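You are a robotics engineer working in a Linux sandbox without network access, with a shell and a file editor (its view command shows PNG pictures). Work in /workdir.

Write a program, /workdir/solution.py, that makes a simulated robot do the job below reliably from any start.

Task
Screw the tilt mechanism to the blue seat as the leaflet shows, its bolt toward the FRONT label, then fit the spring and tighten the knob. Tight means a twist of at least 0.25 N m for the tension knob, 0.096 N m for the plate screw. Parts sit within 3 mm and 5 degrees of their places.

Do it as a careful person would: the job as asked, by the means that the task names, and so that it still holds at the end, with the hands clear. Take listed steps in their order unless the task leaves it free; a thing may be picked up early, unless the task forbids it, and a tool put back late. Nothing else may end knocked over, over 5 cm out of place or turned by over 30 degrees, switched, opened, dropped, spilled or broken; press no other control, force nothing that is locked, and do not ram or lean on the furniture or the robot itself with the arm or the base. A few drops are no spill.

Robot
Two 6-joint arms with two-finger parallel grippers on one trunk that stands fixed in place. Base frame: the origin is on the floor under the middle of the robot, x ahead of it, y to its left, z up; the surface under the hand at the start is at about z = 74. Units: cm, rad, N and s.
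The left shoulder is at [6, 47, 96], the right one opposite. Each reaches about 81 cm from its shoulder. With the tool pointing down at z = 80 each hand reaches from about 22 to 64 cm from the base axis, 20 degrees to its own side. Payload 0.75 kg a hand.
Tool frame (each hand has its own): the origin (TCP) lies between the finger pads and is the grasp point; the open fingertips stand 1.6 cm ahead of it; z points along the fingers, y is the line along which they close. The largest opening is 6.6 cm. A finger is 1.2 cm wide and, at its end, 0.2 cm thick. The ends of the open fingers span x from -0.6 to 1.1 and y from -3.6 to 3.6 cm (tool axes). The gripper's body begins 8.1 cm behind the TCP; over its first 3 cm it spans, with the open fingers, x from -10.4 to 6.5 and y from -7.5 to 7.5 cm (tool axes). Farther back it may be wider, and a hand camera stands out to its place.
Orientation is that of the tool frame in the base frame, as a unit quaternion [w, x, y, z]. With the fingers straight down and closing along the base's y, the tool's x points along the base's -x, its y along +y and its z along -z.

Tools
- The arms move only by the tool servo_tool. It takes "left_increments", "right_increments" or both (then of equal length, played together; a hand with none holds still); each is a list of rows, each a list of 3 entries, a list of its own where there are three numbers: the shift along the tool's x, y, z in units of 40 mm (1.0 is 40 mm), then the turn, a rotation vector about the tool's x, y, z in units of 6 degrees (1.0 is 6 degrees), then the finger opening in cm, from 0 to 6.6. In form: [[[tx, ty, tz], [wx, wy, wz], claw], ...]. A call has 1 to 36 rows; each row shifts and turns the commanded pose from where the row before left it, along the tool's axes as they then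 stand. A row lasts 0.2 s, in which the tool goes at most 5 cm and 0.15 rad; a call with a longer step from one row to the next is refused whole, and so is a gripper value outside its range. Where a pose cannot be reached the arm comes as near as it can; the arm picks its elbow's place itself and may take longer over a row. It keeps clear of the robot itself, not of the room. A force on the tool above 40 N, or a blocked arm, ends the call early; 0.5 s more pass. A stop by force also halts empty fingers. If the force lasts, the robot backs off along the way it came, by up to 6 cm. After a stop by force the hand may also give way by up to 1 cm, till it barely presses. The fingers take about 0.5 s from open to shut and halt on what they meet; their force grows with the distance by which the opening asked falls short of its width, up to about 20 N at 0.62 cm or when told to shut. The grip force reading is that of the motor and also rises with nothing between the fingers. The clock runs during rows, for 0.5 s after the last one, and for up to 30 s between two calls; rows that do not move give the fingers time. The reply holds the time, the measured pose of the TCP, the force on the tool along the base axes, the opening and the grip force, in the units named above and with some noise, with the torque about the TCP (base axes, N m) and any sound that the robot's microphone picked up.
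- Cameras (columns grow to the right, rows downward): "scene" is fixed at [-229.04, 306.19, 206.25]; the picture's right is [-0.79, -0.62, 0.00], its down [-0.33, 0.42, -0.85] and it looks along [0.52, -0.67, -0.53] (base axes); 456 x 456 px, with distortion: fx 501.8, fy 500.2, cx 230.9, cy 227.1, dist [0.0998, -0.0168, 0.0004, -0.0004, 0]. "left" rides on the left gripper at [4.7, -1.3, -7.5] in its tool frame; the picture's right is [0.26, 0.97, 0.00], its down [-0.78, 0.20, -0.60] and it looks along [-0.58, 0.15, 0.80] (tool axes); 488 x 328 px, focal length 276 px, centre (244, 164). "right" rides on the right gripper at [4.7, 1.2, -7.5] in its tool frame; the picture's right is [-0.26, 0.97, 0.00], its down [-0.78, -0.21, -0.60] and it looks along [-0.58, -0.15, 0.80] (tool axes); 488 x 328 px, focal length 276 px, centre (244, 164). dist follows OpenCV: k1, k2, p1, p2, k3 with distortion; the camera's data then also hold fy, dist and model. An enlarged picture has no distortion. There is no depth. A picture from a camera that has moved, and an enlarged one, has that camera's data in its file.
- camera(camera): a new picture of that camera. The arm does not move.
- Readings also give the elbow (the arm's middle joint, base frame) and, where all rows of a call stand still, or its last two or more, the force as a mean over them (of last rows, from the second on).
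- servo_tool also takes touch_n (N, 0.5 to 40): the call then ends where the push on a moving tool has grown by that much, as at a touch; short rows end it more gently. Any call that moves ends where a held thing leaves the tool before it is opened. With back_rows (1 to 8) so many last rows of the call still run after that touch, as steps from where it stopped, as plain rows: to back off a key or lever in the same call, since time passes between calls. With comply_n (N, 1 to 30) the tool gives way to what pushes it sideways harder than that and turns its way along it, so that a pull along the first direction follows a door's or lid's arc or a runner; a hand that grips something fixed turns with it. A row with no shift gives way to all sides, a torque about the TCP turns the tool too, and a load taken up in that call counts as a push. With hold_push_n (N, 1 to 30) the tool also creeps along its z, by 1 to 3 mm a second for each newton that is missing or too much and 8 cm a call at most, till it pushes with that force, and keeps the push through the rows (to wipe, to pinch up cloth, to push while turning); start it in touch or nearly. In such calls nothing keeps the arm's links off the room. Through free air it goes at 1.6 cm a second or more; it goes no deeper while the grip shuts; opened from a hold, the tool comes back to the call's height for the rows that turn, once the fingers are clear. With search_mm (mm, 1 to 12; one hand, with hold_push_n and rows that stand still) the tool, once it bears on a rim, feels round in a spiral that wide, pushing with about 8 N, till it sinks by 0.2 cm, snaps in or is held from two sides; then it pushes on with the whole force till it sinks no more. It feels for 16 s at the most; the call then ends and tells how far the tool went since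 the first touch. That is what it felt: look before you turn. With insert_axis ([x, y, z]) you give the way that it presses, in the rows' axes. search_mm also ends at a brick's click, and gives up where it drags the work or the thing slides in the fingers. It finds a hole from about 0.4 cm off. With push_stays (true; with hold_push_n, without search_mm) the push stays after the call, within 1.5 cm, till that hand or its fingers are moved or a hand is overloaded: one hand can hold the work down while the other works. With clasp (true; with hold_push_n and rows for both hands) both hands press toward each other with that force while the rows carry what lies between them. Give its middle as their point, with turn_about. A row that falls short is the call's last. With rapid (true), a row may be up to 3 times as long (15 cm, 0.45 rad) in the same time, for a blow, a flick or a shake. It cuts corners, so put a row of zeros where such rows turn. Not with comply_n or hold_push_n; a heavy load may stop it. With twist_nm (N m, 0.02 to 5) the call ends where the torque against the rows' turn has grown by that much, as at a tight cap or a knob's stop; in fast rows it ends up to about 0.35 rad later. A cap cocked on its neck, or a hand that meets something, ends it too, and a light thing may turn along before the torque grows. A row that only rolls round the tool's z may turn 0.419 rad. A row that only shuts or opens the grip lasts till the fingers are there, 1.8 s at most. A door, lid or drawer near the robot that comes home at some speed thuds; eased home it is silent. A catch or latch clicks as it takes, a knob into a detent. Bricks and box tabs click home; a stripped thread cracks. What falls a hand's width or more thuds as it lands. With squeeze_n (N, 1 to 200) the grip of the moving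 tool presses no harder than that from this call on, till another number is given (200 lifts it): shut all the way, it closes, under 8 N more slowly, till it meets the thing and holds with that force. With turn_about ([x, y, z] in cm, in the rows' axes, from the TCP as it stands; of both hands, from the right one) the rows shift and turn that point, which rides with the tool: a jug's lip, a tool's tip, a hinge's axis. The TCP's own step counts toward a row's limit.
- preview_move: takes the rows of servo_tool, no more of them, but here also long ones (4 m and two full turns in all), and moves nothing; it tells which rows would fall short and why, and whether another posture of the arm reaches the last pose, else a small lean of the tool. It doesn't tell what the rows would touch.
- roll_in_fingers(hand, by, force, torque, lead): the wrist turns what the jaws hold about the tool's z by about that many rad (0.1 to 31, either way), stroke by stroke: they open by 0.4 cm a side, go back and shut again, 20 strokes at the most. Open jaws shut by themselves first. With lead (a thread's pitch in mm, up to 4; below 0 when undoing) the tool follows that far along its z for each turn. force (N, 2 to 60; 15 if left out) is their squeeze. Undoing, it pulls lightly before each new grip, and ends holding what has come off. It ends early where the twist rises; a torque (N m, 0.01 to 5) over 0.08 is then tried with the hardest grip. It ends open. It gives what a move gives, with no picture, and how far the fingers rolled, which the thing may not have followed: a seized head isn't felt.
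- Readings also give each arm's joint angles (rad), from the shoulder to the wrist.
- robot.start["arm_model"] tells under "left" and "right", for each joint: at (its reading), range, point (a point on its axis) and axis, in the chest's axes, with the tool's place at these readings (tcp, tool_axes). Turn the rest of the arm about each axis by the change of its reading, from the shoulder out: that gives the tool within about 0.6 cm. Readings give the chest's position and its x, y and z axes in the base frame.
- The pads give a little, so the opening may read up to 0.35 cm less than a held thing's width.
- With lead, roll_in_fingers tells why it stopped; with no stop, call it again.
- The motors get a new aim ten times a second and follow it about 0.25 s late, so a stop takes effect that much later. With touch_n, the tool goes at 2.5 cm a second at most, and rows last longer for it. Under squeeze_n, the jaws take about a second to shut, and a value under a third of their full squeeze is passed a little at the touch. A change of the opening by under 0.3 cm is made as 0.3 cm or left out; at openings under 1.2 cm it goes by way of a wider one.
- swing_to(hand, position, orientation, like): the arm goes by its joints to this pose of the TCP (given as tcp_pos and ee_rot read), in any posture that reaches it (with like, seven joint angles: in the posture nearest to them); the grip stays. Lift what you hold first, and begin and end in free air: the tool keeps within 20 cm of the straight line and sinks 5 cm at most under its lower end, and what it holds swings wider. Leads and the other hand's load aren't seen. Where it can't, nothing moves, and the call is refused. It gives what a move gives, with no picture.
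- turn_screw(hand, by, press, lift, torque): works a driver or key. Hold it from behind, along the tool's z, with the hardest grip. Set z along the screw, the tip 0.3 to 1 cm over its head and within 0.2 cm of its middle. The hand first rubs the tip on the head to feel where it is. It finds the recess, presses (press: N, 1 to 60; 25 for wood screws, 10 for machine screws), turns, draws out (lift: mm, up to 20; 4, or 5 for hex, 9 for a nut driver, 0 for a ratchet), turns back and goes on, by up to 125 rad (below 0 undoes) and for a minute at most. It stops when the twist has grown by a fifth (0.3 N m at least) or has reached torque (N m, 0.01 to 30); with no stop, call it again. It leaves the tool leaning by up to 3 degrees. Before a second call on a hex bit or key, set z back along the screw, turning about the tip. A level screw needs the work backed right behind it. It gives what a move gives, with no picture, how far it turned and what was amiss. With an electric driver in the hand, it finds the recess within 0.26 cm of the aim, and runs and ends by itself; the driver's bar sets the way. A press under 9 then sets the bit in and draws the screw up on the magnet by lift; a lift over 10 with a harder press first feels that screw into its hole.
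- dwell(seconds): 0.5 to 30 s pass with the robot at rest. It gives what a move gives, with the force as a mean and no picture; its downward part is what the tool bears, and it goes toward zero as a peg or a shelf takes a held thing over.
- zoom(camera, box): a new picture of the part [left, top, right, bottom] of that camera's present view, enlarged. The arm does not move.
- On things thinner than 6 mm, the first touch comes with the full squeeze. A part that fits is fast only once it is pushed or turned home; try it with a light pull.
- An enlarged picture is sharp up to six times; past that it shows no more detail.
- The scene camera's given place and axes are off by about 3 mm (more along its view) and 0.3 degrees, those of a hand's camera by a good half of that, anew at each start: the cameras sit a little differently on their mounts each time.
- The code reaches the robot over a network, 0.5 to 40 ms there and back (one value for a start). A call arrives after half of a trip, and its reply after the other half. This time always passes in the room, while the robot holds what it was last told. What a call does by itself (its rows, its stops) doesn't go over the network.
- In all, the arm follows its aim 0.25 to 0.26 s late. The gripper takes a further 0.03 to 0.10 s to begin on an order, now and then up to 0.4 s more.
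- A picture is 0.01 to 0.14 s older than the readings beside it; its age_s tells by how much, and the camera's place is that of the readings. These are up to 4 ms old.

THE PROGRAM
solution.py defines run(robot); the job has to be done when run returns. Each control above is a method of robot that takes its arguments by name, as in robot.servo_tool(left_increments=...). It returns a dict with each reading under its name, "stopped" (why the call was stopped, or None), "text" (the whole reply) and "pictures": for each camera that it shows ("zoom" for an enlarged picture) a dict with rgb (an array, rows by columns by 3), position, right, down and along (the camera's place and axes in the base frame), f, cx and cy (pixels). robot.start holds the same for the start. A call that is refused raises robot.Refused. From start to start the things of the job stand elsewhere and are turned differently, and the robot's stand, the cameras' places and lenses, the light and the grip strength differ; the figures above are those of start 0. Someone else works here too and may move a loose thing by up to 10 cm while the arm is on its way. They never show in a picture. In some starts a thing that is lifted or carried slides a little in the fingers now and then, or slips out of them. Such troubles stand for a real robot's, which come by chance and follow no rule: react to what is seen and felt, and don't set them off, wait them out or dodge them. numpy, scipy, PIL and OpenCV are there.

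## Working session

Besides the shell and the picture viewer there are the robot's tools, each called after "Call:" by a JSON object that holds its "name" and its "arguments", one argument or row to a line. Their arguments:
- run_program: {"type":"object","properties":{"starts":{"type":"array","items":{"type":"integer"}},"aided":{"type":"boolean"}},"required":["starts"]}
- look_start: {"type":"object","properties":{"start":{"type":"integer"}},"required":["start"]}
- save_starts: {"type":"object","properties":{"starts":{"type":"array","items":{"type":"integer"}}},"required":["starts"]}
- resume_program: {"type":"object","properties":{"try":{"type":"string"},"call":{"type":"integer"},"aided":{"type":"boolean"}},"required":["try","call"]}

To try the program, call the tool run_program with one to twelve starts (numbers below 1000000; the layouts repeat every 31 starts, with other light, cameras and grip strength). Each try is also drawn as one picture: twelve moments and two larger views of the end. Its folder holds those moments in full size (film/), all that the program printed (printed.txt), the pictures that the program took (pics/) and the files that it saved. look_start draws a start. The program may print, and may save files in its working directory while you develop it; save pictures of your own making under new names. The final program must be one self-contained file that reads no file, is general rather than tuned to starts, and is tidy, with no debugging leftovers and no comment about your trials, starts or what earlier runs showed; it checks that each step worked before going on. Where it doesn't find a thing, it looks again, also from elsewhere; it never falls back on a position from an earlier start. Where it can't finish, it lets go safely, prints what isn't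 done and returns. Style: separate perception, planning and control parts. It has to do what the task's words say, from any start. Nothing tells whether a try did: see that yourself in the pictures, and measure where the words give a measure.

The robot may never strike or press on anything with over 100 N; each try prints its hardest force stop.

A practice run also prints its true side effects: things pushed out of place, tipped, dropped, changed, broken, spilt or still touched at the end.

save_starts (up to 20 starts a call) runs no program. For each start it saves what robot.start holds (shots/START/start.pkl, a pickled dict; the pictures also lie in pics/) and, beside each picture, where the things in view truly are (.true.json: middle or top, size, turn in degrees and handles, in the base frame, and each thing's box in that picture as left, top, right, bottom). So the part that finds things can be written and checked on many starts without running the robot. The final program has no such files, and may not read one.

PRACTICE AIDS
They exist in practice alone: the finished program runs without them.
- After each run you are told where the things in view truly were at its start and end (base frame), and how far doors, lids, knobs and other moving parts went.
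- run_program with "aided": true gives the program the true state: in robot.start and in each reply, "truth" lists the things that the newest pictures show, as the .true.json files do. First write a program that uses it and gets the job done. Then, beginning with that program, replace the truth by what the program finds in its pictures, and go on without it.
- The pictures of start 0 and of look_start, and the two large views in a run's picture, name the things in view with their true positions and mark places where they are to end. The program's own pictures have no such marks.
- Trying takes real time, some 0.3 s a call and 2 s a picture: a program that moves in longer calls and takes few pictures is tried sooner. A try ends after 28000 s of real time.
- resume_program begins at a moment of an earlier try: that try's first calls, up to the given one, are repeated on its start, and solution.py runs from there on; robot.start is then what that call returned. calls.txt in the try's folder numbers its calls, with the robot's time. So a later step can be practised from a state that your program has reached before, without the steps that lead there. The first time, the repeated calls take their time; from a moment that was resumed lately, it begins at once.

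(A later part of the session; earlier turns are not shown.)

Call:
{"name": "run_program", "arguments": {
  "starts": [251,253,256,259,262,265,267,271,273,277,280,311]
}}

```text
start 251: the program ran to its end; ended at 2118 s after 1736 calls; force stops 0; side effects: none; picture: runs/115_start251/film.png
truly, at the start (base frame, cm): blue typist seat middle [56.9, 4.7, 76.9], turned -90.0 degrees; tilt mechanism middle [55.3, 44.5, 78.9], turned 8.0 degrees; tension spring middle [57.0, -18.2, 76.0], turned -67.0 degrees; tension knob middle [61.0, -26.9, 76.4], turned -73.0 degrees; plate screw middle [44.1, -23.4, 76.2], turned -88.0 degrees; plate screw middle [44.3, -26.9, 76.2], turned -88.0 degrees; plate screw middle [44.4, -30.4, 76.2], turned -88.0 degrees; plate screw middle [44.5, -33.9, 76.2], turned -88.0 degrees; screw block middle [44.3, -28.6, 75.0], turned -88.0 degrees; cross screwdriver middle [71.9, -25.5, 84.1], turned -72.0 degrees; electric cross screwdriver middle [74.5, -33.5, 89.9], turned -72.0 degrees; way bar (green end pushed in: it drives in; red: o middle [74.0, -33.6, 84.8], slid to 0.5 (shut -0.5, open 0.5); tool block middle [73.2, -29.4, 77.5], turned -72.0 degrees; electric cross screwdriver shaft middle [74.5, -33.5, 79.5], turned to 0.0 degrees (shut 0.0, open 360.0)
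truly, at the end (base frame, cm): blue typist seat middle [56.5, 4.3, 76.9], turned -93.0 degrees; tilt mechanism middle [61.9, 4.1, 84.7], turned -93.0 degrees; tension knob middle [56.3, -1.1, 87.7], turned -26.0 degrees; plate screw middle [48.5, -5.8, 79.5], turned -159.0 degrees; screw block middle [44.1, -28.7, 75.0], turned -88.0 degrees; cross screwdriver middle [72.0, -25.5, 84.1], turned -71.0 degrees; electric cross screwdriver middle [74.8, -33.5, 89.9], turned -63.0 degrees; way bar (green end pushed in: it drives in; red: o middle [74.3, -33.7, 84.9], slid to 0.5 (shut -0.5, open 0.5); tool block middle [73.3, -29.4, 77.5], turned -71.0 degrees; electric cross screwdriver shaft middle [74.7, -33.5, 79.5], turned to -14575.5 degrees (shut 0.0, open 360.0)
truly, parts that move: way bar (green end pushed in: it drives in; red: o slides from -5 (shut) to 5 (open) mm: 5 at the start, 5 to 5 on the way, 5 at the end; electric cross screwdriver shaft turns from 0 (shut) to 360 (open) degrees: 0 at the start, -14575.5 to 0.4 on the way, -14575.5 at the end
Done: find the seat
Done: put the mechanism on the seat
Done: find the small parts and the tools
Done: screw the mechanism down
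Done: fit the spring
Done: put the knob on
Done: tighten the knob

start 253: the program ran to its end; ended at 1643 s after 1277 calls; force stops 0; side effects: none; picture: runs/115_start253/film.png
truly, at the start (base frame, cm): blue typist seat middle [46.4, 5.0, 76.9], turned -91.0 degrees; tilt mechanism middle [47.5, 38.5, 78.9], turned -96.0 degrees; tension spring middle [47.2, -16.9, 76.0], turned 78.0 degrees; tension knob middle [35.9, -35.6, 76.4], turned -99.0 degrees; electric cross screwdriver middle [56.6, -32.3, 89.9], turned -98.0 degrees; cross screwdriver middle [58.0, -24.0, 84.1], turned -98.0 degrees; way bar (green end pushed in: it drives in; red: o middle [56.2, -32.2, 84.8], slid to 0.5 (shut -0.5, open 0.5); electric cross screwdriver shaft middle [56.7, -32.3, 79.5], turned to 0.0 degrees (shut 0.0, open 360.0); tool block middle [57.4, -28.1, 77.5], turned -98.0 degrees; screw block middle [28.9, -22.6, 75.0], turned -90.0 degrees; leaflet middle [77.5, 5.0, 87.3], turned -90.0 degrees
truly, at the end (base frame, cm): blue typist seat middle [46.3, 5.0, 76.9], turned -92.0 degrees; tilt mechanism middle [51.7, 4.8, 84.7], turned -92.0 degrees; tension knob middle [46.2, -0.5, 87.7], turned 12.0 degrees; electric cross screwdriver middle [56.8, -32.2, 89.9], turned -105.0 degrees; cross screwdriver middle [57.9, -24.0, 84.1], turned -98.0 degrees; way bar (green end pushed in: it drives in; red: o middle [56.3, -32.1, 84.8], slid to 0.5 (shut -0.5, open 0.5); electric cross screwdriver shaft middle [56.8, -32.3, 79.5], turned to -9182.9 degrees (shut 0.0, open 360.0); tool block middle [57.3, -28.1, 77.5], turned -98.0 degrees; screw block middle [28.8, -22.6, 75.0], turned -90.0 degrees; leaflet middle [77.5, 5.0, 87.3],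 turned -90.0 degrees
truly, parts that move: way bar (green end pushed in: it drives in; red: o slides from -5 (shut) to 5 (open) mm: 5 at the start, 5 to 5 on the way, 5 at the end; electric cross screwdriver shaft turns from 0 (shut) to 360 (open) degrees: 0 at the start, -9183 to 0 on the way, -9182.9 at the end
Done: find the seat
Done: put the mechanism on the seat
Done: find the small parts and the tools
Done: screw the mechanism down
Done: fit the spring
Done: put the knob on
Done: tighten the knob

start 256: the program ran to its end; ended at 1540 s after 1109 calls; force stops 0; side effects: none; picture: runs/115_start256/film.png
truly, at the start (base frame, cm): blue typist seat middle [41.3, -1.5, 76.9], turned -93.0 degrees; tilt mechanism middle [46.1, 38.1, 78.9], turned -72.0 degrees; tension spring middle [37.7, -23.9, 76.0], turned -92.0 degrees; tension knob middle [37.1, -34.1, 76.4], turned 41.0 degrees; electric cross screwdriver middle [46.6, -41.3, 89.9], turned -93.0 degrees; cross screwdriver middle [47.0, -32.9, 84.1], turned -93.0 degrees; way bar (green end pushed in: it drives in; red: o middle [46.1, -41.2, 84.8], slid to 0.5 (shut -0.5, open 0.5); screw block middle [26.6, -33.6, 75.0], turned -78.0 degrees; electric cross screwdriver shaft middle [46.6, -41.3, 79.5], turned to 0.0 degrees (shut 0.0, open 360.0); tool block middle [46.9, -37.0, 77.5], turned -93.0 degrees
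truly, at the end (base frame, cm): blue typist seat middle [41.2, -1.5, 76.9], turned -93.0 degrees; tilt mechanism middle [46.5, -1.8, 84.7], turned -93.0 degrees; tension knob middle [41.0, -7.1, 87.7], turned 25.0 degrees; plate screw middle [49.3, 8.5, 79.5], turned -108.0 degrees; electric cross screwdriver middle [46.8, -41.4, 89.9], turned -107.0 degrees; cross screwdriver middle [47.1, -32.9, 84.1], turned -92.0 degrees; way bar (green end pushed in: it drives in; red: o middle [46.3, -41.2, 84.9], slid to 0.5 (shut -0.5, open 0.5); screw block middle [26.5, -33.7, 75.0], turned -78.0 degrees; tool block middle [46.9, -37.0, 77.5], turned -92.0 degrees
truly, parts that move: way bar (green end pushed in: it drives in; red: o slides from -5 (shut) to 5 (open) mm: 5 at the start, 5 to 5 on the way, 5 at the end; electric cross screwdriver shaft turns from 0 (shut) to 360 (open) degrees: 0 at the start, -16082.5 to 0 on the way, -16082.5 at the end
Done: find the seat
Done: put the mechanism on the seat
Done: find the small parts and the tools
Done: screw the mechanism down
Done: fit the spring
Done: put the knob on
Done: tighten the knob

start 259: the program ran to its end; ended at 1300 s after 936 calls; force stops 0; side effects: none; picture: runs/115_start259/film.png
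truly, at the start (base frame, cm): blue typist seat middle [42.5, 0.9, 76.9], turned -89.0 degrees; tilt mechanism middle [42.6, 37.6, 78.9], turned -80.0 degrees; tension spring middle [42.8, -20.6, 76.0], turned -96.0 degrees; tension knob middle [37.1, -38.1, 76.4], turned -93.0 degrees; electric cross screwdriver middle [57.9, -33.7, 89.9], turned -93.0 degrees; way bar (green end pushed in: it drives in; red: o middle [57.4, -33.7, 84.8], slid to 0.5 (shut -0.5, open 0.5); cross screwdriver middle [58.5, -25.4, 84.1], turned -93.0 degrees; electric cross screwdriver shaft middle [57.9, -33.7, 79.5], turned to 0.0 degrees (shut 0.0, open 360.0); screw block middle [28.0, -33.2, 75.0], turned -94.0 degrees; tool block middle [58.2, -29.5, 77.5], turned -93.0 degrees
truly, at the end (base frame, cm): blue typist seat middle [42.4, 1.0, 76.9], turned -90.0 degrees; tilt mechanism middle [47.7, 1.0, 84.7], turned -89.0 degrees; tension knob middle [42.5, -4.6, 87.7], turned -75.0 degrees; plate screw middle [34.8, 11.4, 79.5], turned 82.0 degrees; electric cross screwdriver middle [58.3, -33.7, 89.9], turned -100.0 degrees; way bar (green end pushed in: it drives in; red: o middle [57.7, -33.6, 84.9], slid to 0.5 (shut -0.5, open 0.5); cross screwdriver middle [58.5, -25.4, 84.1], turned -93.0 degrees; electric cross screwdriver shaft middle [58.1, -33.7, 79.5], turned to -9166.5 degrees (shut 0.0, open 360.0); screw block middle [27.6, -33.6, 75.0], turned -94.0 degrees; tool block middle [58.3, -29.5, 77.5], turned -93.0 degrees
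truly, parts that move: way bar (green end pushed in: it drives in; red: o slides from -5 (shut) to 5 (open) mm: 5 at the start, 5 to 5 on the way, 5 at the end; electric cross screwdriver shaft turns from 0 (shut) to 360 (open) degrees: 0 at the start, -9166.5 to 0 on the way, -9166.5 at the end
Done: find the seat
Done: put the mechanism on the seat
Done: find the small parts and the tools
Done: screw the mechanism down
Done: fit the spring
Done: put the knob on
Done: tighten the knob

start 262: the program ran to its end; ended at 1427 s after 1025 calls; force stops 0; side effects: none; picture: runs/115_start262/film.png
truly, at the start (base frame, cm): blue typist seat middle [52.8, 2.0, 76.9], turned -89.0 degrees; tilt mechanism middle [50.5, 40.3, 78.9], turned -94.0 degrees; tension spring middle [40.7, -20.5, 76.0], turned 111.0 degrees; tension knob middle [45.9, -32.6, 76.4], turned -81.0 degrees; electric cross screwdriver middle [59.2, -32.2, 89.9], turned -89.0 degrees; way bar (green end pushed in: it drives in; red: o middle [58.7, -32.2, 84.8], slid to 0.5 (shut -0.5, open 0.5); cross screwdriver middle [59.2, -23.9, 84.1], turned -89.0 degrees; screw block middle [34.1, -25.8, 75.0], turned -91.0 degrees; tool block middle [59.3, -28.0, 77.5], turned -89.0 degrees
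truly, at the end (base frame, cm): blue typist seat middle [52.8, 2.1, 76.9], turned -89.0 degrees; tilt mechanism middle [58.2, 2.2, 84.7], turned -89.0 degrees; tension knob middle [53.0, -3.4, 87.7], turned 26.0 degrees; plate screw middle [60.2, 12.7, 79.5], turned -136.0 degrees; electric cross screwdriver middle [59.5, -32.2, 89.9], turned -103.0 degrees; way bar (green end pushed in: it drives in; red: o middle [59.0, -32.1, 84.9], slid to 0.5 (shut -0.5, open 0.5); cross screwdriver middle [59.2, -23.9, 84.1], turned -89.0 degrees; electric cross screwdriver shaft middle [59.4, -32.2, 79.5], turned to -9094.4 degrees (shut 0.0, open 360.0); screw block middle [33.8, -26.0, 75.0], turned -92.0 degrees; tool block middle [59.3, -28.0, 77.5], turned -89.0 degrees
truly, parts that move: way bar (green end pushed in: it drives in; red: o slides from -5 (shut) to 5 (open) mm: 5 at the start, 5 to 5 on the way, 5 at the end; electric cross screwdriver shaft turns from 0 (shut) to 360 (open) degrees: 0 at the start, -9094.5 to 0 on the way, -9094.4 at the end
Done: find the seat
Done: put the mechanism on the seat
Done: find the small parts and the tools
Done: screw the mechanism down
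Done: fit the spring
Done: put the knob on
Done: tighten the knob

start 265: the program ran to its end; ended at 1470 s after 1112 calls; force stops 0; side effects: none; picture: runs/115_start265/film.png
truly, at the start (base frame, cm): blue typist seat middle [50.3, 4.7, 76.9], turned -85.0 degrees; tilt mechanism middle [45.1, 42.1, 78.9], turned -95.0 degrees; tension spring middle [46.4, -26.5, 76.0], turned -86.0 degrees; tension knob middle [47.3, -36.1, 76.4], turned -67.0 degrees; plate screw middle [34.1, -24.9, 76.2], turned -101.0 degrees; plate screw middle [33.4, -28.4, 76.2], turned -101.0 degrees; plate screw middle [32.8, -31.8, 76.2], turned -101.0 degrees; plate screw middle [32.1, -35.3, 76.2], turned -101.0 degrees; screw block middle [33.1, -30.1, 75.0], turned -101.0 degrees; electric cross screwdriver middle [58.0, -34.4, 89.9], turned -102.0 degrees; way bar (green end pushed in: it drives in; red: o middle [57.6, -34.3, 84.8], slid to 0.5 (shut -0.5, open 0.5); cross screwdriver middle [59.9, -26.2, 84.1], turned -102.0 degrees; electric cross screwdriver shaft middle [58.1, -34.4, 79.5], turned to 0.0 degrees (shut 0.0, open 360.0); tool block middle [59.0, -30.2, 77.5], turned -102.0 degrees
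truly, at the end (base frame, cm): blue typist seat middle [50.1, 4.3, 76.9], turned -86.0 degrees; tilt mechanism middle [55.3, 4.8, 84.7], turned -86.0 degrees; tension knob middle [50.5, -1.1, 87.7], turned 44.0 degrees; plate screw middle [58.4, -5.6, 79.5], turned 28.0 degrees; screw block middle [33.1, -30.2, 75.0], turned -101.0 degrees; electric cross screwdriver middle [58.2, -34.3, 89.9], turned -101.0 degrees; way bar (green end pushed in: it drives in; red: o middle [57.7, -34.2, 84.8], slid to 0.5 (shut -0.5, open 0.5); cross screwdriver middle [59.9, -26.2, 84.1], turned -102.0 degrees; electric cross screwdriver shaft middle [58.2, -34.3, 79.5], turned to -14686.2 degrees (shut 0.0, open 360.0); tool block middle [59.1, -30.2, 77.5], turned -102.0 degrees
truly, parts that move: way bar (green end pushed in: it drives in; red: o slides from -5 (shut) to 5 (open) mm: 5 at the start, 5 to 5 on the way, 5 at the end; electric cross screwdriver shaft turns from 0 (shut) to 360 (open) degrees: 0 at the start, -14686.2 to 0 on the way, -14686.2 at the end
Done: find the seat
Done: put the mechanism on the seat
Done: find the small parts and the tools
Done: screw the mechanism down
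Done: fit the spring
Done: put the knob on
Done: tighten the knob

start 267: the program ran to its end; ended at 2064 s after 1680 calls; force stops 0; side effects: none; picture: runs/115_start267/film.png
truly, at the start (base frame, cm): blue typist seat middle [57.7, 4.3, 76.9], turned -85.0 degrees; tilt mechanism middle [64.0, 40.2, 78.9], turned -82.0 degrees; tension spring middle [50.5, -25.8, 76.0], turned -64.0 degrees; tension knob middle [60.6, -25.3, 76.4], turned -128.0 degrees; screw block middle [43.4, -31.8, 75.0], turned -83.0 degrees; electric cross screwdriver middle [72.4, -33.2, 89.9], turned -115.0 degrees; way bar (green end pushed in: it drives in; red: o middle [72.0, -33.0, 84.8], slid to 0.5 (shut -0.5, open 0.5); electric cross screwdriver shaft middle [72.5, -33.2, 79.5], turned to 0.0 degrees (shut 0.0, open 360.0); cross screwdriver middle [76.0, -25.6, 84.1], turned -115.0 degrees; tool block middle [74.3, -29.4, 77.5], turned -115.0 degrees
truly, at the end (base frame, cm): blue typist seat middle [57.8, 4.5, 76.9], turned -85.0 degrees; tilt mechanism middle [63.1, 4.9, 84.7], turned -85.0 degrees; tension knob middle [58.4, -1.0, 87.7], turned -79.0 degrees; plate screw middle [66.2, -5.3, 79.5], turned 115.0 degrees; screw block middle [43.1, -31.8, 75.0], turned -83.0 degrees; electric cross screwdriver middle [72.6, -33.5, 89.9], turned -102.0 degrees; way bar (green end pushed in: it drives in; red: o middle [72.1, -33.3, 84.8], slid to 0.5 (shut -0.5, open 0.5); electric cross screwdriver shaft middle [72.6, -33.3, 79.5], turned to -9171.5 degrees (shut 0.0, open 360.0); cross screwdriver middle [76.1, -25.6, 84.1], turned -115.0 degrees; tool block middle [74.3, -29.3, 77.5], turned -115.0 degrees
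truly, parts that move: way bar (green end pushed in: it drives in; red: o slides from -5 (shut) to 5 (open) mm: 5 at the start, 5 to 5 on the way, 5 at the end; electric cross screwdriver shaft turns from 0 (shut) to 360 (open) degrees: 0 at the start, -9171.5 to 0.3 on the way, -9171.5 at the end
Done: find the seat
Done: put the mechanism on the seat
Done: find the small parts and the tools
Done: screw the mechanism down
Done: fit the spring
Done: put the knob on
Done: tighten the knob

start 271: the program ran to its end; ended at 1370 s after 1004 calls; force stops 0; side effects: none; picture: runs/115_start271/film.png
truly, at the start (base frame, cm): blue typist seat middle [48.7, 3.2, 76.9], turned -90.0 degrees; tilt mechanism middle [54.5, 40.8, 78.9], turned -94.0 degrees; tension spring middle [41.7, -24.6, 76.0], turned -60.0 degrees; tension knob middle [42.3, -36.6, 76.4], turned 123.0 degrees; screw block middle [30.8, -26.0, 75.0], turned -101.0 degrees; cross screwdriver middle [63.4, -23.9, 84.1], turned -62.0 degrees; electric cross screwdriver middle [67.3, -31.3, 89.9], turned -62.0 degrees; way bar (green end pushed in: it drives in; red: o middle [66.9, -31.6, 84.8], slid to 0.5 (shut -0.5, open 0.5); tool block middle [65.3, -27.5, 77.5], turned -62.0 degrees; electric cross screwdriver shaft middle [67.3, -31.3, 79.5], turned to 0.0 degrees (shut 0.0, open 360.0)
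truly, at the end (base frame, cm): blue typist seat middle [48.6, 3.2, 76.9], turned -91.0 degrees; tilt mechanism middle [53.9, 3.1, 84.7], turned -91.0 degrees; tension knob middle [48.6, -2.4, 87.7], turned 165.0 degrees; plate screw middle [41.0, -7.2, 79.5], turned 176.0 degrees; plate screw middle [56.0, -7.4, 79.5], turned 19.0 degrees; screw block middle [30.6, -26.4, 75.0], turned -102.0 degrees; cross screwdriver middle [63.4, -23.9, 84.1], turned -61.0 degrees; electric cross screwdriver middle [67.4, -31.2, 89.9], turned -62.0 degrees; way bar (green end pushed in: it drives in; red: o middle [67.0, -31.4, 84.8], slid to 0.5 (shut -0.5, open 0.5); tool block middle [65.4, -27.5, 77.5], turned -61.0 degrees; electric cross screwdriver shaft middle [67.4, -31.2, 79.5], turned to -9094.1 degrees (shut 0.0, open 360.0)
truly, parts that move: way bar (green end pushed in: it drives in; red: o slides from -5 (shut) to 5 (open) mm: 5 at the start, 5 to 5 on the way, 5 at the end; electric cross screwdriver shaft turns from 0 (shut) to 360 (open) degrees: 0 at the start, -9094.1 to 0 on the way, -9094.1 at the end
Done: find the seat
Done: put the mechanism on the seat
Done: find the small parts and the tools
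Done: screw the mechanism down
Done: fit the spring
Done: put the knob on
Done: tighten the knob

start 273: the program ran to its end; ended at 2045 s after 1637 calls; force stops 0; side effects: none; picture: runs/115_start273/film.png
truly, at the start (base frame, cm): blue typist seat middle [57.1, 0.2, 76.9], turned -90.0 degrees; tilt mechanism middle [57.8, 36.0, 78.9], turned -85.0 degrees; tension knob middle [48.7, -38.1, 76.4], turned 103.0 degrees; plate screw middle [35.7, -29.5, 76.2], turned -81.0 degrees; plate screw middle [36.3, -32.9, 76.2], turned -81.0 degrees; screw block middle [35.4, -27.7, 75.0], turned -81.0 degrees; electric cross screwdriver middle [60.7, -38.0, 89.9], turned -105.0 degrees; way bar (green end pushed in: it drives in; red: o middle [60.3, -37.9, 84.8], slid to 0.5 (shut -0.5, open 0.5); cross screwdriver middle [63.1, -30.0, 84.1], turned -105.0 degrees; tool block middle [62.0, -34.0, 77.5], turned -105.0 degrees
truly, at the end (base frame, cm): blue typist seat middle [56.8, 0.0, 76.9], turned -91.0 degrees; tilt mechanism middle [62.2, -0.2, 84.7], turned -91.0 degrees; tension knob middle [56.8, -5.6, 87.7], turned -150.0 degrees; plate screw middle [64.0, -10.7, 79.5], turned 65.0 degrees; screw block middle [35.3, -27.8, 75.0], turned -82.0 degrees; electric cross screwdriver middle [60.9, -37.8, 89.9], turned -107.0 degrees; way bar (green end pushed in: it drives in; red: o middle [60.4, -37.8, 84.9], slid to 0.5 (shut -0.5, open 0.5); cross screwdriver middle [63.2, -30.0, 84.1], turned -106.0 degrees; electric cross screwdriver shaft middle [60.8, -38.0, 79.5], turned to -9182.2 degrees (shut 0.0, open 360.0); tool block middle [61.9, -33.9, 77.5], turned -106.0 degrees
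truly, parts that move: way bar (green end pushed in: it drives in; red: o slides from -5 (shut) to 5 (open) mm: 5 at the start, 5 to 5 on the way, 5 at the end; electric cross screwdriver shaft turns from 0 (shut) to 360 (open) degrees: 0 at the start, -9182.2 to 0 on the way, -9182.2 at the end
Done: find the seat
Done: put the mechanism on the seat
Done: find the small parts and the tools
Done: screw the mechanism down
Done: fit the spring
Done: put the knob on
Done: tighten the knob

start 277: the program ran to its end; ended at 1948 s after 1591 calls; force stops 0; side effects: none; picture: runs/115_start277/film.png
truly, at the start (base frame, cm): blue typist seat middle [57.8, 6.2, 76.9], turned -89.0 degrees; tilt mechanism middle [62.6, 42.6, 78.9], turned -94.0 degrees; tension spring middle [48.7, -24.7, 76.0], turned -83.0 degrees; tension knob middle [55.4, -28.6, 76.4], turned 82.0 degrees; screw block middle [40.1, -30.7, 75.0], turned -101.0 degrees; electric cross screwdriver middle [69.7, -29.7, 89.9], turned -112.0 degrees; way bar (green end pushed in: it drives in; red: o middle [69.3, -29.5, 84.8], slid to 0.5 (shut -0.5, open 0.5); electric cross screwdriver shaft middle [69.8, -29.7, 79.5], turned to 0.0 degrees (shut 0.0, open 360.0); cross screwdriver middle [73.0, -22.0, 84.1], turned -112.0 degrees; tool block middle [71.4, -25.8, 77.5], turned -112.0 degrees
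truly, at the end (base frame, cm): blue typist seat middle [57.4, 5.9, 76.9], turned -91.0 degrees; tilt mechanism middle [62.8, 5.8, 84.7], turned -91.0 degrees; tension spring middle [57.4, 0.5, 85.9], turned -1.0 degrees; tension knob middle [57.4, 0.4, 87.7], turned 156.0 degrees; plate screw middle [50.0, 16.5, 79.5], turned -22.0 degrees; plate screw middle [65.0, 16.3, 79.5], turned -113.0 degrees; screw block middle [40.0, -30.8, 75.0], turned -101.0 degrees; electric cross screwdriver middle [69.8, -29.5, 89.9], turned -98.0 degrees; way bar (green end pushed in: it drives in; red: o middle [69.3, -29.5, 84.8], slid to 0.5 (shut -0.5, open 0.5); electric cross screwdriver shaft middle [69.9, -29.7, 79.5], turned to -17445.5 degrees (shut 0.0, open 360.0); cross screwdriver middle [73.1, -22.0, 84.1], turned -112.0 degrees; tool block middle [71.5, -25.8, 77.5], turned -112.0 degrees
truly, parts that move: way bar (green end pushed in: it drives in; red: o slides from -5 (shut) to 5 (open) mm: 5 at the start, 5 to 5 on the way, 5 at the end; electric cross screwdriver shaft turns from 0 (shut) to 360 (open) degrees: 0 at the start, -17445.5 to 0 on the way, -17445.5 at the end
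Done: find the seat
Done: put the mechanism on the seat
Done: find the small parts and the tools
Done: screw the mechanism down
Done: fit the spring
Done: put the knob on
Done: tighten the knob

start 280: the program ran to its end; ended at 2057 s after 1610 calls; force stops 0; side effects: none; picture: runs/115_start280/film.png
truly, at the start (base frame, cm): blue typist seat middle [60.9, 6.3, 76.9], turned -92.0 degrees; tilt mechanism middle [54.2, 43.3, 78.9], turned -78.0 degrees; tension spring middle [52.6, -24.7, 76.0], turned -123.0 degrees; tension knob middle [51.4, -33.5, 76.4], turned -80.0 degrees; plate screw middle [41.3, -18.5, 76.2], turned -80.0 degrees; plate screw middle [41.9, -21.9, 76.2], turned -80.0 degrees; plate screw middle [42.5, -25.4, 76.2], turned -80.0 degrees; plate screw middle [43.1, -28.8, 76.2], turned -80.0 degrees; screw block middle [42.2, -23.7, 75.0], turned -80.0 degrees; cross screwdriver middle [61.9, -27.0, 84.1], turned -79.0 degrees; electric cross screwdriver middle [63.4, -35.3, 89.9], turned -79.0 degrees; way bar (green end pushed in: it drives in; red: o middle [62.9, -35.3, 84.8], slid to 0.5 (shut -0.5, open 0.5); tool block middle [62.7, -31.1, 77.5], turned -79.0 degrees; electric cross screwdriver shaft middle [63.4, -35.2, 79.5], turned to 0.0 degrees (shut 0.0, open 360.0)
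truly, at the end (base frame, cm): blue typist seat middle [61.3, 7.0, 76.9], turned -92.0 degrees; tilt mechanism middle [66.5, 6.8, 84.7], turned -92.0 degrees; tension spring middle [60.9, 1.4, 85.9], turned -35.0 degrees; tension knob middle [61.0, 1.5, 87.7], turned -22.0 degrees; plate screw middle [68.4, -3.8, 79.5], turned 126.0 degrees; plate screw middle [69.1, 17.2, 79.5], turned -25.0 degrees; screw block middle [42.1, -23.9, 75.0], turned -81.0 degrees; cross screwdriver middle [62.0, -27.0, 84.1], turned -79.0 degrees; electric cross screwdriver middle [63.7, -35.3, 89.9], turned -65.0 degrees; way bar (green end pushed in: it drives in; red: o middle [63.1, -35.5, 84.9], slid to 0.5 (shut -0.5, open 0.5); tool block middle [62.6, -31.1, 77.5], turned -79.0 degrees; electric cross screwdriver shaft middle [63.5, -35.3, 79.5], turned to -9262.0 degrees (shut 0.0, open 360.0)
truly, parts that move: way bar (green end pushed in: it drives in; red: o slides from -5 (shut) to 5 (open) mm: 5 at the start, 5 to 5 on the way, 5 at the end; electric cross screwdriver shaft turns from 0 (shut) to 360 (open) degrees: 0 at the start, -9262 to 0 on the way, -9262 at the end
Done: find the seat
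Done: put the mechanism on the seat
Done: find the small parts and the tools
Trouble (screw the mechanism down): a screw could not be driven home
Done: screw the mechanism down
Done: fit the spring
Done: put the knob on
Done: tighten the knob

start 311: the program ran to its end; ended at 1887 s after 1495 calls; force stops 0; side effects: none; picture: runs/115_start311/film.png
truly, at the start (base frame, cm): blue typist seat middle [60.9, 6.3, 76.9], turned -92.0 degrees; tilt mechanism middle [54.2, 43.3, 78.9], turned -78.0 degrees; tension spring middle [52.6, -24.7, 76.0], turned -123.0 degrees; tension knob middle [51.4, -33.5, 76.4], turned -80.0 degrees; plate screw middle [41.3, -18.5, 76.2], turned -80.0 degrees; plate screw middle [41.9, -21.9, 76.2], turned -80.0 degrees; plate screw middle [42.5, -25.4, 76.2], turned -80.0 degrees; plate screw middle [43.1, -28.8, 76.2], turned -80.0 degrees; screw block middle [42.2, -23.7, 75.0], turned -80.0 degrees; cross screwdriver middle [61.9, -27.0, 84.1], turned -79.0 degrees; electric cross screwdriver middle [63.4, -35.3, 89.9], turned -79.0 degrees; way bar (green end pushed in: it drives in; red: o middle [62.9, -35.3, 84.8], slid to 0.5 (shut -0.5, open 0.5); tool block middle [62.7, -31.1, 77.5], turned -79.0 degrees; electric cross screwdriver shaft middle [63.4, -35.2, 79.5], turned to 0.0 degrees (shut 0.0, open 360.0)
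truly, at the end (base frame, cm): blue typist seat middle [60.9, 6.5, 76.9], turned -92.0 degrees; tilt mechanism middle [66.3, 6.3, 84.7], turned -92.0 degrees; tension knob middle [60.8, 1.0, 87.7], turned -2.0 degrees; plate screw middle [53.1, -3.7, 79.5], turned -136.0 degrees; screw block middle [42.2, -23.8, 75.0], turned -82.0 degrees; cross screwdriver middle [62.1, -27.0, 84.1], turned -79.0 degrees; electric cross screwdriver middle [63.8, -35.1, 89.9], turned -65.0 degrees; way bar (green end pushed in: it drives in; red: o middle [63.3, -35.3, 84.9], slid to 0.5 (shut -0.5, open 0.5); tool block middle [62.8, -31.1, 77.5], turned -79.0 degrees; electric cross screwdriver shaft middle [63.6, -35.2, 79.5], turned to -9082.2 degrees (shut 0.0, open 360.0)
truly, parts that move: way bar (green end pushed in: it drives in; red: o slides from -5 (shut) to 5 (open) mm: 5 at the start, 5 to 5 on the way, 5 at the end; electric cross screwdriver shaft turns from 0 (shut) to 360 (open) degrees: 0 at the start, -9082.2 to 0 on the way, -9082.2 at the end
Done: find the seat
Done: put the mechanism on the seat
Done: find the small parts and the tools
Trouble (screw the mechanism down): a screw could not be driven home
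Done: screw the mechanism down
Done: fit the spring
Done: put the knob on
Done: tighten the knob
```

```bash
cd /workdir && cmp solution.py final_1033.py && echo same && cat t106.py && cat t107.py && cat t108.py
```

```text
same
import json,glob,sys,numpy as np,cv2,os
seats={220:(56.9,4.7),223:(50.5,4.8),226:(48.9,4.4),229:(46.4,2.3),232:(48.5,3.4),235:(49.3,6.3),238:(47.6,3.7),241:(48,5.3),244:(52.2,4.1),247:(48.6,4.8),249:(63,9.1),250:(52.2,5)}
rows=[]
for s,c in seats.items():
    fs=sorted(glob.glob(f'runs/113_start{s}/pics/*_zoom.json'),key=lambda f:int(os.path.basename(f).split('_')[0]))
    last={}
    for f in fs:
        d=json.load(open(f)); h,w=328,488
        ray=np.array(d['along'])+np.array(d['right'])*(w/2-d['cx'])/d['f']+np.array(d['down'])*(h/2-d['cy'])/d['f']
        p=np.array(d['position']); t=(80.1-p[2])/ray[2]; P=p+t*ray; size=h/d['f']*t
        for sx in(-1,1):
            for sy in(-1,1):
                if np.hypot(P[0]-c[0]-7.5*sx,P[1]-c[1]-10.5*sy)<4 and size<6.5: last[sx,sy]=f
    ims=[]
    for k in sorted(last):
        im=cv2.imread(last[k].replace('.json','.png')); h,w=im.shape[:2]
        im=cv2.resize(im[:,w//2-h//2:w//2+h//2],(170,170),interpolation=cv2.INTER_AREA); im=(255*(im/255.)**0.7).astype('u1')
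        cv2.putText(im,f"{s}:{os.path.basename(last[k]).split('_')[0]}",(2,14),0,0.45,(0,255,255),1); ims.append(im)
    while len(ims)<4: ims.append(np.zeros((170,170,3),'u1'))
    rows.append(np.hstack(ims))
cv2.imwrite('m1.png',np.hstack([np.vstack(rows[:6]),np.vstack(rows[6:])]))
import json,glob,sys,numpy as np,cv2,os
s,a,b=sys.argv[1],int(sys.argv[2]),int(sys.argv[3])
fs=sorted(glob.glob(f'runs/{s}/pics/*.json'),key=lambda f:int(os.path.basename(f).split('_')[0]))
for f in fs:
    n=int(os.path.basename(f).split('_')[0])
    if not a<=n<=b or ('zoom' not in f and len(sys.argv)<5): continue
    d=json.load(open(f)); h,w=328,488
    ray=np.array(d['along'])+np.array(d['right'])*(w/2-d['cx'])/d['f']+np.array(d['down'])*(h/2-d['cy'])/d['f']
    p=np.array(d['position']); t=(80.1-p[2])/ray[2]; P=p+t*ray; size=h/d['f']*t
    print(f"{n}:{p.round().astype(int)}>{P[:2].round().astype(int)}/{size:.0f}".replace(' ',','),end='  ')
import sys,glob,cv2,numpy as np
ims=[]
for a in sys.argv[2:]:
    s,ns=a.split(':')
    for n in ns.split(','):
        f=glob.glob(f'runs/{s}/pics/{int(n):03d}_*.png')[0]; im=cv2.resize(cv2.imread(f),(342,230),interpolation=cv2.INTER_AREA); im=(255*(im/255.)**0.7).astype('u1')
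        cv2.putText(im,f"{s[-3:]}:{n}",(2,14),0,0.5,(0,255,255),1); ims.append(im)
c=int(sys.argv[1])
while len(ims)%c: ims.append(0*ims[0])
cv2.imwrite('m1.png',np.vstack([np.hstack(ims[i:i+c]) for i in range(0,len(ims),c)]))
```

```bash
cd /workdir && sed -n 195,300p src/64_driver.py; for s in 251 253 256 259 262 265 267 271 273 277 280 311; do echo $s $(grep -c turn_screw runs/115_start$s/calls.txt); done; grep -n turn_screw runs/115_start280/calls.txt | cut -c1-260; grep -n turn_screw runs/115_start311/calls.txt | cut -c1-260
```

```text
        bench, hand = self.bench, self.hand
        plan = self.stand(hand, self.grip, bench.heads[k])
        dbg('drive', hand.name, k, plan and (plan[0], plan[2], hand.body.overloaded(plan[2])))
        if plan is None:
            raise Failure("a screw is out of the driver's reach")
        bench.make_room(hand, plan[2])
        hand.travel(plan[2])
        for radius, angle in [(0.0, 0), (0.0, 0)] + [(0.13, a) for a in range(0, 360, 72)]:
            head = find_head(self.look(), Screw.ON_PLATE, bench.heads[k], 0.5, 0.45)
            head = bench.heads[k] if head is None else head
            place = Pose(head + radius * rot_z(deg(angle))[:, 0], rot_z(self.pose.yaw))
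            self.hover(place, 0.35)
            dbg('hover', self.pose.p - place.p)
            sunk, clicked = self.press(place)
            if sunk > self.EMPTY or (clicked and sunk > 0.3):
                return sunk < self.EMPTY
        return False

    def plan_meeting(self, meeting):
        """The postures in which one hand holds the driver out, and the other is about to come to a pose on it."""
        holder, seat, options = self.hand, self.bench.seat.p, []
        heading = holder.arm.side * math.pi / 2 - math.atan2(self.grip.R[1, 2], self.grip.R[0, 2])
        for back, turn in itertools.product((11, 15, 19), (0, -15, 15)):
            place = Pose([seat[0] - back, 0.0, Seat.TOP + 7], rot_z(heading + deg(turn)))
            for holds, comes in itertools.product(*(
                    hand.planner.stands(pose, pose.R[:, 2], 7.0, ["other arm"], 2.0)
                    for hand, pose in ((holder, place @ self.grip), (self.bench.other(holder), place @ meeting)))):
                cost = holder.planner.distance(holds[1], holder.q) / 150 + abs(place.p[0] - 33) / 20
                options.append((cost + holds[0] + comes[0], holds[1], comes[2]))
        if not options:
            raise Failure("no place is found where both hands reach the driver")
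        return min(options, key=lambda option: option[0])[1:]

    def hold_out(self, meeting):
        """Holds the driver out to the free hand; gives that hand's posture before it comes to a pose on the driver."""
        out, before = self.plan_meeting(meeting)
        self.bench.park(self.bench.other(self.hand))
        self.hand.travel(out)
        self.look()
        dbg('held out', self.pose.p, self.pose.R[:, 2], out, before, meeting.p)
        return before

    @property
    def far_face(self):
        """The number of the driver's face that points away from the hand."""
        return (round(math.atan2(self.grip.R[1, 2], self.grip.R[0, 2]) / (math.pi / 2)) + 2) % 4

    def hand_over(self):
        giver, taker = self.hand, self.bench.other(self.hand)
        for _ in range(3):
            self.look()
            grip = Driver.grip(self.grip.p[2] + (self.APART if self.grip.p[2] < 16.3 else -self.APART), self.far_face)
            before = self.hold_out(grip)
            if self.grasp(taker, self.pose, grip, before):
                self.note_hold(taker, self.pose)
                taker.relax()
                giver.withdraw()
                return self.bench.park(giver)
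        raise Failure("the driver could not be handed over")

    def set_way(self):
        """Pushes the green end of the way bar in with the free hand's shut fingers."""
        if self.far_face != 3:
            self.hand_over()
        pusher, tip = self.bench.other(self.hand), np.array([0.0, 0.0, 1.6])
        meeting = Pose(Driver.BAR[0] + [0, 2.0, 0], Driver.grip(0.0, 3).R) @ Pose(-tip)
        before = self.hold_out(meeting)
        goal, way = self.pose @ meeting, -self.pose.R[:, 1]
        pusher.grip(0.0)
        pusher.travel(before)
        pusher.slide(goal.shifted(-1.0 * way))
        pusher.approach(goal, tip, way, tries=4)
        pusher.shove(tip, way, 1.1, 3.0)
        pusher.withdraw()
        self.bench.park(pusher)
        self.reversed = False

    def put_back(self):
        """Stands the driver in its hole again, and looks whether it has stayed there."""
        bench = self.bench
        if self.hand is not bench.right:
            self.hand_over()
        hand = self.hand
        for _ in range(6):
            home = bench.places[ToolBlock] @ self.home
            mouth = np.r_[home.p[:2], ToolBlock.TOP]
            plan = self.stand(hand, self.grip, mouth + 1.0 * UP, home.yaw + np.radians([0, 7, -7, 14, -14]))
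            if plan is None:
                raise Failure("the driver's hole is out of reach")
            bench.make_room(hand, plan[2])
            hand.travel(plan[2])
            self.look()
            mouth = find_mouth(hand.picture(mouth, 5.0), mouth, 1.5)
            if mouth is None:
                bench.find(bench.left, ToolBlock, [bench.places[ToolBlock].p], 12)
                continue
            place = Pose(mouth, rot_z(self.pose.yaw))
            self.hover(place, 0.5)
            self.look()
            goal = place @ self.grip
            if norm((self.pose.p - mouth)[:2]) < 0.2 and hand.advance(goal.shifted(-0.9 * UP), hand.pivot) < 0.4:
                hand.slide(goal.shifted((home.p[2] - mouth[2]) * UP), 0.8)
                dbg('back', self.pose.p - home.p, self.pose.yaw - home.yaw)
                self.hand, bench.lost = None, home.p
                hand.withdraw()
                return self.stands()
251 0
253 0
256 0
259 0
262 0
265 0
267 0
271 0
273 0
277 0
280 0
311 0
```

```bash
cd /workdir && sed -n 150,195p src/64_driver.py && grep -n "def retrieve" -A45 src/63_screws.py | sed -n 1,80p && head -3 runs/115_start280/calls.txt && awk '{print $2,$3,$4}' runs/115_start280/calls.txt | tr -d '0-9.' | sort | uniq -c | sort -rn | head && sed -i 's/^seats=.*/seats={251:(56.5,4.3),253:(46.3,5),256:(41.2,-1.5),259:(42.4,1),262:(52.8,2.1),265:(50.1,4.3),267:(57.8,4.5),271:(48.6,3.2),273:(56.8,0),277:(57.4,5.9),280:(61.1,6.6),311:(60.9,6.5)}/; s/runs\/113_/runs\/115_/' t106.py && python t106.py
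```

```text
            heading = hand.arm.bearing(point) - math.atan2(grip.R[1, 2], grip.R[0, 2])
            yaws = [heading + side * deg(turn) for turn in (8, 16, 26, 40, 60, 85) for side in (-1, 1)]
        options = []
        for place in (Pose(point, rot_z(yaw)) for yaw in yaws):
            for strain, _, over in hand.planner.stands(place @ grip, -UP, 3.0, ["other arm"]):
                options.append((strain + hand.planner.distance(over, hand.q) / 150, strain, place, over))
        return min(options, key=lambda option: option[0])[1:] if options else None

    def hover(self, place, height):
        """Brings the tip true to a height over a place."""
        hand, goal = self.hand, (place @ self.grip).shifted(height * UP)
        if hand.pose.p[2] > goal.p[2] + 1:
            hand.step(goal.shifted(0.3 * UP))
        hand.approach(goal, hand.pivot, tries=5)

    def press(self, place):
        """Sets the bit on a head and follows it down. Gives how far it sank, and whether the clutch clicked."""
        hand, link = self.hand, self.bench.link
        clicks, depths = link.clicks, []
        hand.advance((place @ self.grip).shifted(-0.15 * UP))
        while link.clicks == clicks and (len(depths) < 7 or depths[-1] - depths[-5] > 0.06) and len(depths) < 40:
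            depths.append(place.p[2] - self.pose.p[2])
            if depths[-1] > self.EMPTY:
                break
            hand.advance((place @ self.grip).shifted(-(depths[-1] + 0.05) * UP), hand.pivot, min(2 * len(depths), 7))
            hand.rest()
            dbg('    press', self.pose.p - place.p, link.clicks - clicks)
        sunk = place.p[2] - self.pose.p[2]
        self.draw_out()
        return sunk, link.clicks > clicks

    def draw_out(self):
        """Lifts the bit from the head, after turning back within its play so that it does not bind."""
        hand, seated = self.hand, self.pose
        for twist in (3, 6, 0, 9):
            hand.relax()
            hand.move(hand.posture(seated @ Pose(R=rot_z(deg(twist))) @ self.grip))
            hand.rise(0.3, 0.7)
            dbg('    out', twist, self.pose.p - seated.p, self.pose.yaw - seated.yaw)
            if self.pose.p[2] > seated.p[2] + 0.4:
                return hand.rise(1.0, 3.2)
        raise Failure("the bit sticks in a screw")

    def drive(self, k):
        """Drives a screw home, feeling round about if the bit does not take it; tells if it did."""
        bench, hand = self.bench, self.hand
146:    def retrieve(self, free):
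147-        """Looks for the lost screw in the holes close by, else wherever it lies, and takes it to a free hole."""
148-        bench, spot = self.bench, self.bench.lost
149-        slots = bench.places[ScrewBlock](ScrewBlock.HEADS)
150-        if self.fell_in():
151-            return
152-        for slot in (slot for slot in range(4) if slot not in self.stock and norm((slots[slot] - spot)[:2]) < 6):
153-            if self.in_block(slot) is not None:
154-                self.stock, bench.lost = self.stock + [slot], None
155-                return
156-        known = [head for head in self.heads if head is not None]
157-        known += [*slots[self.stock], bench.places[Mechanism](Mechanism.BOLT)]
158-        place, hands = self.salvage.find(Screw, spot, known), (bench.left, bench.right)
159-        bench.lost, plan = place.p, self.plan(place, hands, free)
160-        if plan is None:
161-            bench.lost = self.salvage.lay_out(Screw, place, lambda other: self.plan(other, hands, free))
162-        else:
163-            self.bring(place, plan)
164-
165-    def plan_puts(self):
166-        self.puts = {(hand, k): hand.planner.grips(Screw, Pose(self.head_at(k)), 3.5)
167-                     for hand in (self.bench.left, self.bench.right) for k in range(4)}
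168-
169-    def resettle(self):
170-        """Finds the work anew, as it may have shifted; fewer than two screws do not keep its holes lined up."""
171-        bench, self.drift[:] = self.bench, 0.0
172-        if any(head is not None for head in self.heads):
173-            bench.follow_work()
174-        if bench.lost is not None:
175-            self.fell_in()
176-        if sum(head is not None for head in self.heads) < 2:
177-            bench.park(bench.right)
178-            MechanismStep(bench).line_up()
179-            bench.park(bench.left)
180-        self.plan_puts()
181-
182-    def plan_order(self):
183-        """The hole that screws pass through, the holes that the left hand serves from it, and the holes' order."""
184-        left, right = (np.array([min((grip.cost for grip in self.puts[hand, k]), default=99) for k in range(4)])
185-                       for hand in (self.bench.left, self.bench.right))
186-        station = int((left + right + 2 * self.stuck).argmin())
187-        remote = [k for k in range(4) if k != station and right[k] > left[k] + 1.5]
188-        dbg(left.round(1), right.round(1), station, remote)
189-        return station, remote, remote + [k for k in range(4) if k not in remote and k != station] + [station]
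190-
191-    def pass_on(self, station, k):
1 1.2 s swing_to
2 2.4 s swing_to
3 4.2 s swing_to
    916  s swing_to
    338  s servo_tool
    183  s dwell
     98  s zoom
     73  s camera
```

View /workdir/m1.png

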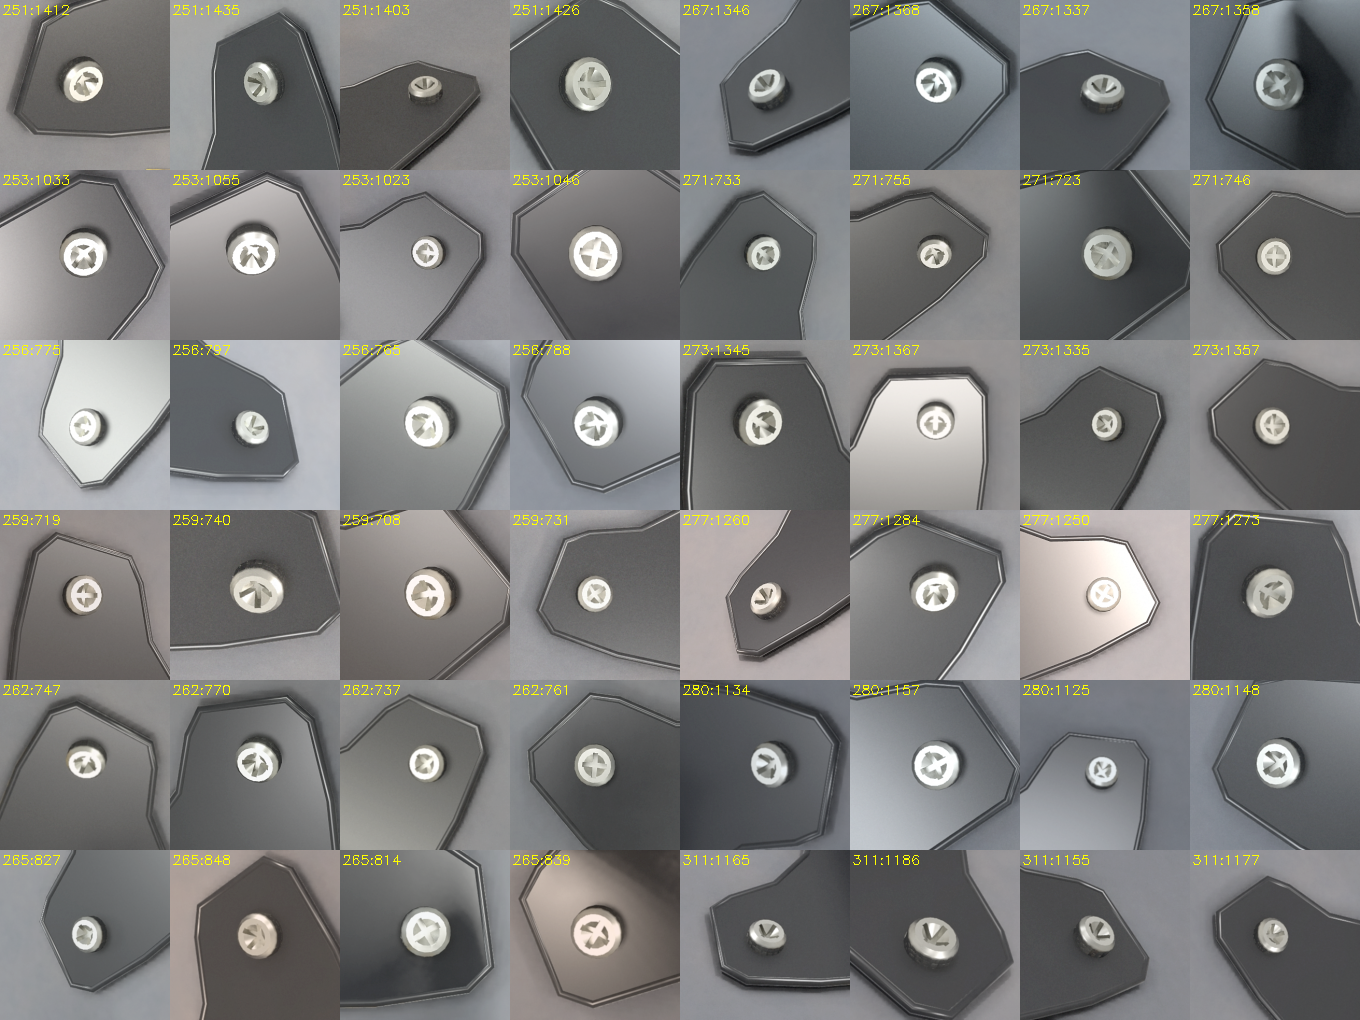

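```bash
cd /workdir && cat runs/115_start280/printed.txt; echo; python t107.py 115_start280 650 1160; echo; echo; python t107.py 115_start311 650 1190; echo; grep -n "EMPTY" src/64_driver.py | head -3; grep -n "class Screw:" -A16 src/25_parts.py; cat src/70_main.py
```

```text
Done: find the seat
Done: put the mechanism on the seat
Done: find the small parts and the tools
Trouble (screw the mechanism down): a screw could not be driven home
Done: screw the mechanism down
Done: fit the spring
Done: put the knob on
Done: tighten the knob

683:[,64,-14,,97]>[68,-6]/4  687:[54,-6,95]>[53,-5]/3  690:[,42,-12,,97]>[,41,-18]/3  710:[47,-9,90]>[53,-5]/3  723:[50,-7,95]>[54,-4]/4  754:[,50,-10,105]>[56,-3]/5  791:[,64,,-9,105]>[70,-5]/5  822:[,65,,-9,105]>[69,-5]/5  843:[,47,,-7,108]>[43,,2]/6  861:[,51,,23,109]>[54,15]/5  885:[,51,,23,109]>[54,16]/5  889:[,42,,,6,113]>[41,-3]/6  909:[,60,-40,107]>[,67,-33]/5  910:[,60,-40,107]>[,66,-34]/5  922:[,60,-40,103]>[,66,-34]/5  956:[,43,,22,102]>[54,17]/5  983:[,60,-41,105]>[,66,-34]/5  990:[,45,,-7,109]>[41,,4]/6  1009:[,54,,24,110]>[54,15]/6  1041:[,66,,23,110]>[69,15]/6  1068:[,67,,22,111]>[69,15]/6  1074:[,45,,,6,113]>[40,-2]/6  1091:[,59,-40,107]>[,67,-33]/5  1092:[,59,-40,107]>[,65,-34]/5  1102:[,60,-40,103]>[,66,-34]/5  1116:[,50,-14,100]>[69,-4]/6  1121:[,65,-17,102]>[68,-5]/5  1125:[,59,,-3,106]>[69,-3]/6  1128:[54,-2,97]>[54,-3]/4  1131:[,55,-13,,96]>[54,-2]/4  1134:[,43,-10,,96]>[54,-3]/4  1141:[,55,,25,102]>[69,16]/5  1145:[68,32,97]>[69,15]/5  1148:[63,11,98]>[69,17]/4  1151:[59,13,96]>[53,17]/4  1154:[62,22,94]>[53,17]/4  1157:[50,19,99]>[54,17]/4  

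654:[,49,,15,102]>[53,17]/4  661:[,59,-15,,96]>[68,-7]/4  665:[,49,-27,,90]>[,43,-23]/3  686:[,60,-10,,86]>[71,-5]/4  711:[,61,,-9,100]>[68,-6]/4  715:[,55,,-3,101]>[52,-5]/4  718:[,49,-17,,94]>[,42,-19]/3  736:[47,-9,90]>[53,-5]/3  749:[49,-3,96]>[53,-5]/4  781:[,50,-10,105]>[56,-3]/5  814:[,64,,-9,105]>[70,-5]/5  849:[,65,,-8,105]>[69,-4]/5  871:[,47,,-7,108]>[43,,2]/6  890:[,51,,23,109]>[54,15]/5  910:[,51,,23,109]>[54,16]/5  914:[,42,,,6,113]>[41,-3]/6  936:[,59,-40,107]>[,67,-33]/6  937:[,59,-40,107]>[,65,-34]/5  950:[,60,-40,103]>[,66,-34]/5  980:[,54,,31,101]>[54,16]/5  1007:[,60,-41,105]>[,66,-34]/5  1014:[,44,,-8,108]>[41,,4]/6  1035:[,54,,24,110]>[53,15]/5  1069:[,66,,22,110]>[69,15]/6  1097:[,67,,22,110]>[69,15]/5  1102:[,45,,,6,113]>[40,-2]/6  1119:[,59,-40,107]>[,67,-33]/5  1120:[,59,-40,107]>[,65,-34]/5  1132:[,59,-41,103]>[,66,-34]/5  1148:[,61,-15,101]>[69,-3]/5  1152:[,55,,-1,101]>[67,-6]/5  1155:[,53,-11,,95]>[68,-7]/4  1158:[46,-6,97]>[53,-6]/4  1161:[,55,-11,,97]>[53,-4]/4  1165:[,47,-22,,98]>[56,-1]/6  1171:[,57,,30,100]>[69,16]/5  1174:[,65,,15,104]>[68,16]/5  1177:[,72,,32,102]>[68,15]/5  1180:[62,25,99]>[53,16]/4  1183:[,48,,21,102]>[54,17]/4  1186:[51,30,93]>[55,16]/4  1190:[,53,,-9,107]>[65,,6]/6  
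8:    EMPTY = 2.0              # a bit that sinks so far has met no screw
172:            if depths[-1] > self.EMPTY:
209:            if sunk > self.EMPTY or (clicked and sunk > 0.3):
80:class Screw:
81-    """Frame: the middle of the head's top."""
82-
83-    NAME = "screw"
84-    TIP = np.array([0.0, 0.0, -2.0])
85-    STANDING, SEATED = Seat.TOP + 1.3, Seat.TOP + 0.66
86-    ON_PLATE = [Outline.circle([0, 0, 0], 0.41, count=70), Outline.circle([0, 0, -0.13], 0.525, count=70, glossy=True)]
87-    ON_WOOD = [Outline.circle([0, 0, -0.13], 0.525, -1, count=90, shade=redness)]
88-    PROFILE = [(0, 0.41), (-0.13, 0.525), (-0.38, 0.525), (-0.38, 0.3), (-1.9, 0.3), (-2.0, 0.21)]
89-    LOOK, SIZE, TILTS = Patch(PROFILE, glitter), 2.0, (0, 79, 180)
90-    SPHERES = [(0, 0, -0.3, 0.55), (0, 0, -1.6, 0.4)]
91-    OPENING, WIDTHS, NEAR = 2.4, (0.88, 1.12), 0.8
92-
93-    @staticmethod
94-    def grasp(place, R):
95-        """The tool's pose that holds the head by the lower corner of the fingertips."""
96-        return Pose(place(-0.25 * UP) - R @ [-0.33 * R[2, 0], 0.0, 1.3], R)


def attempt(bench, name, *actions):
    """Does a step's actions; after trouble it lets go and begins anew, twice at the most. Tells if they got done."""
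    for _ in range(3):
        try:
            for action in actions:
                action()
            print("Done:", name)
            return True
        except Exception as trouble:   # whatever it is, the hands must end empty and clear
            print(f"Trouble ({name}): {trouble}")
            dbg(traceback.format_exc())
            bench.stand_down()
    return False


def run(robot):
    bench = Bench(robot)
    bolt = BoltStep(bench)
    steps = [("find the seat", bench.calibrate),
             ("put the mechanism on the seat", MechanismStep(bench).run),
             ("find the small parts and the tools", bench.survey_tools),
             ("screw the mechanism down", ScrewStep(bench).run, DriverStep(bench).run),
             ("fit the spring", lambda: bolt.fit(Spring)),
             ("put the knob on", lambda: bolt.fit(Knob)),
             ("tighten the knob", bolt.tighten)]
    while steps and attempt(bench, *steps[0]):
        steps.pop(0)
    bench.finish()
    if steps:
        print("Not done:", "; ".join(name for name, *_ in steps))
```

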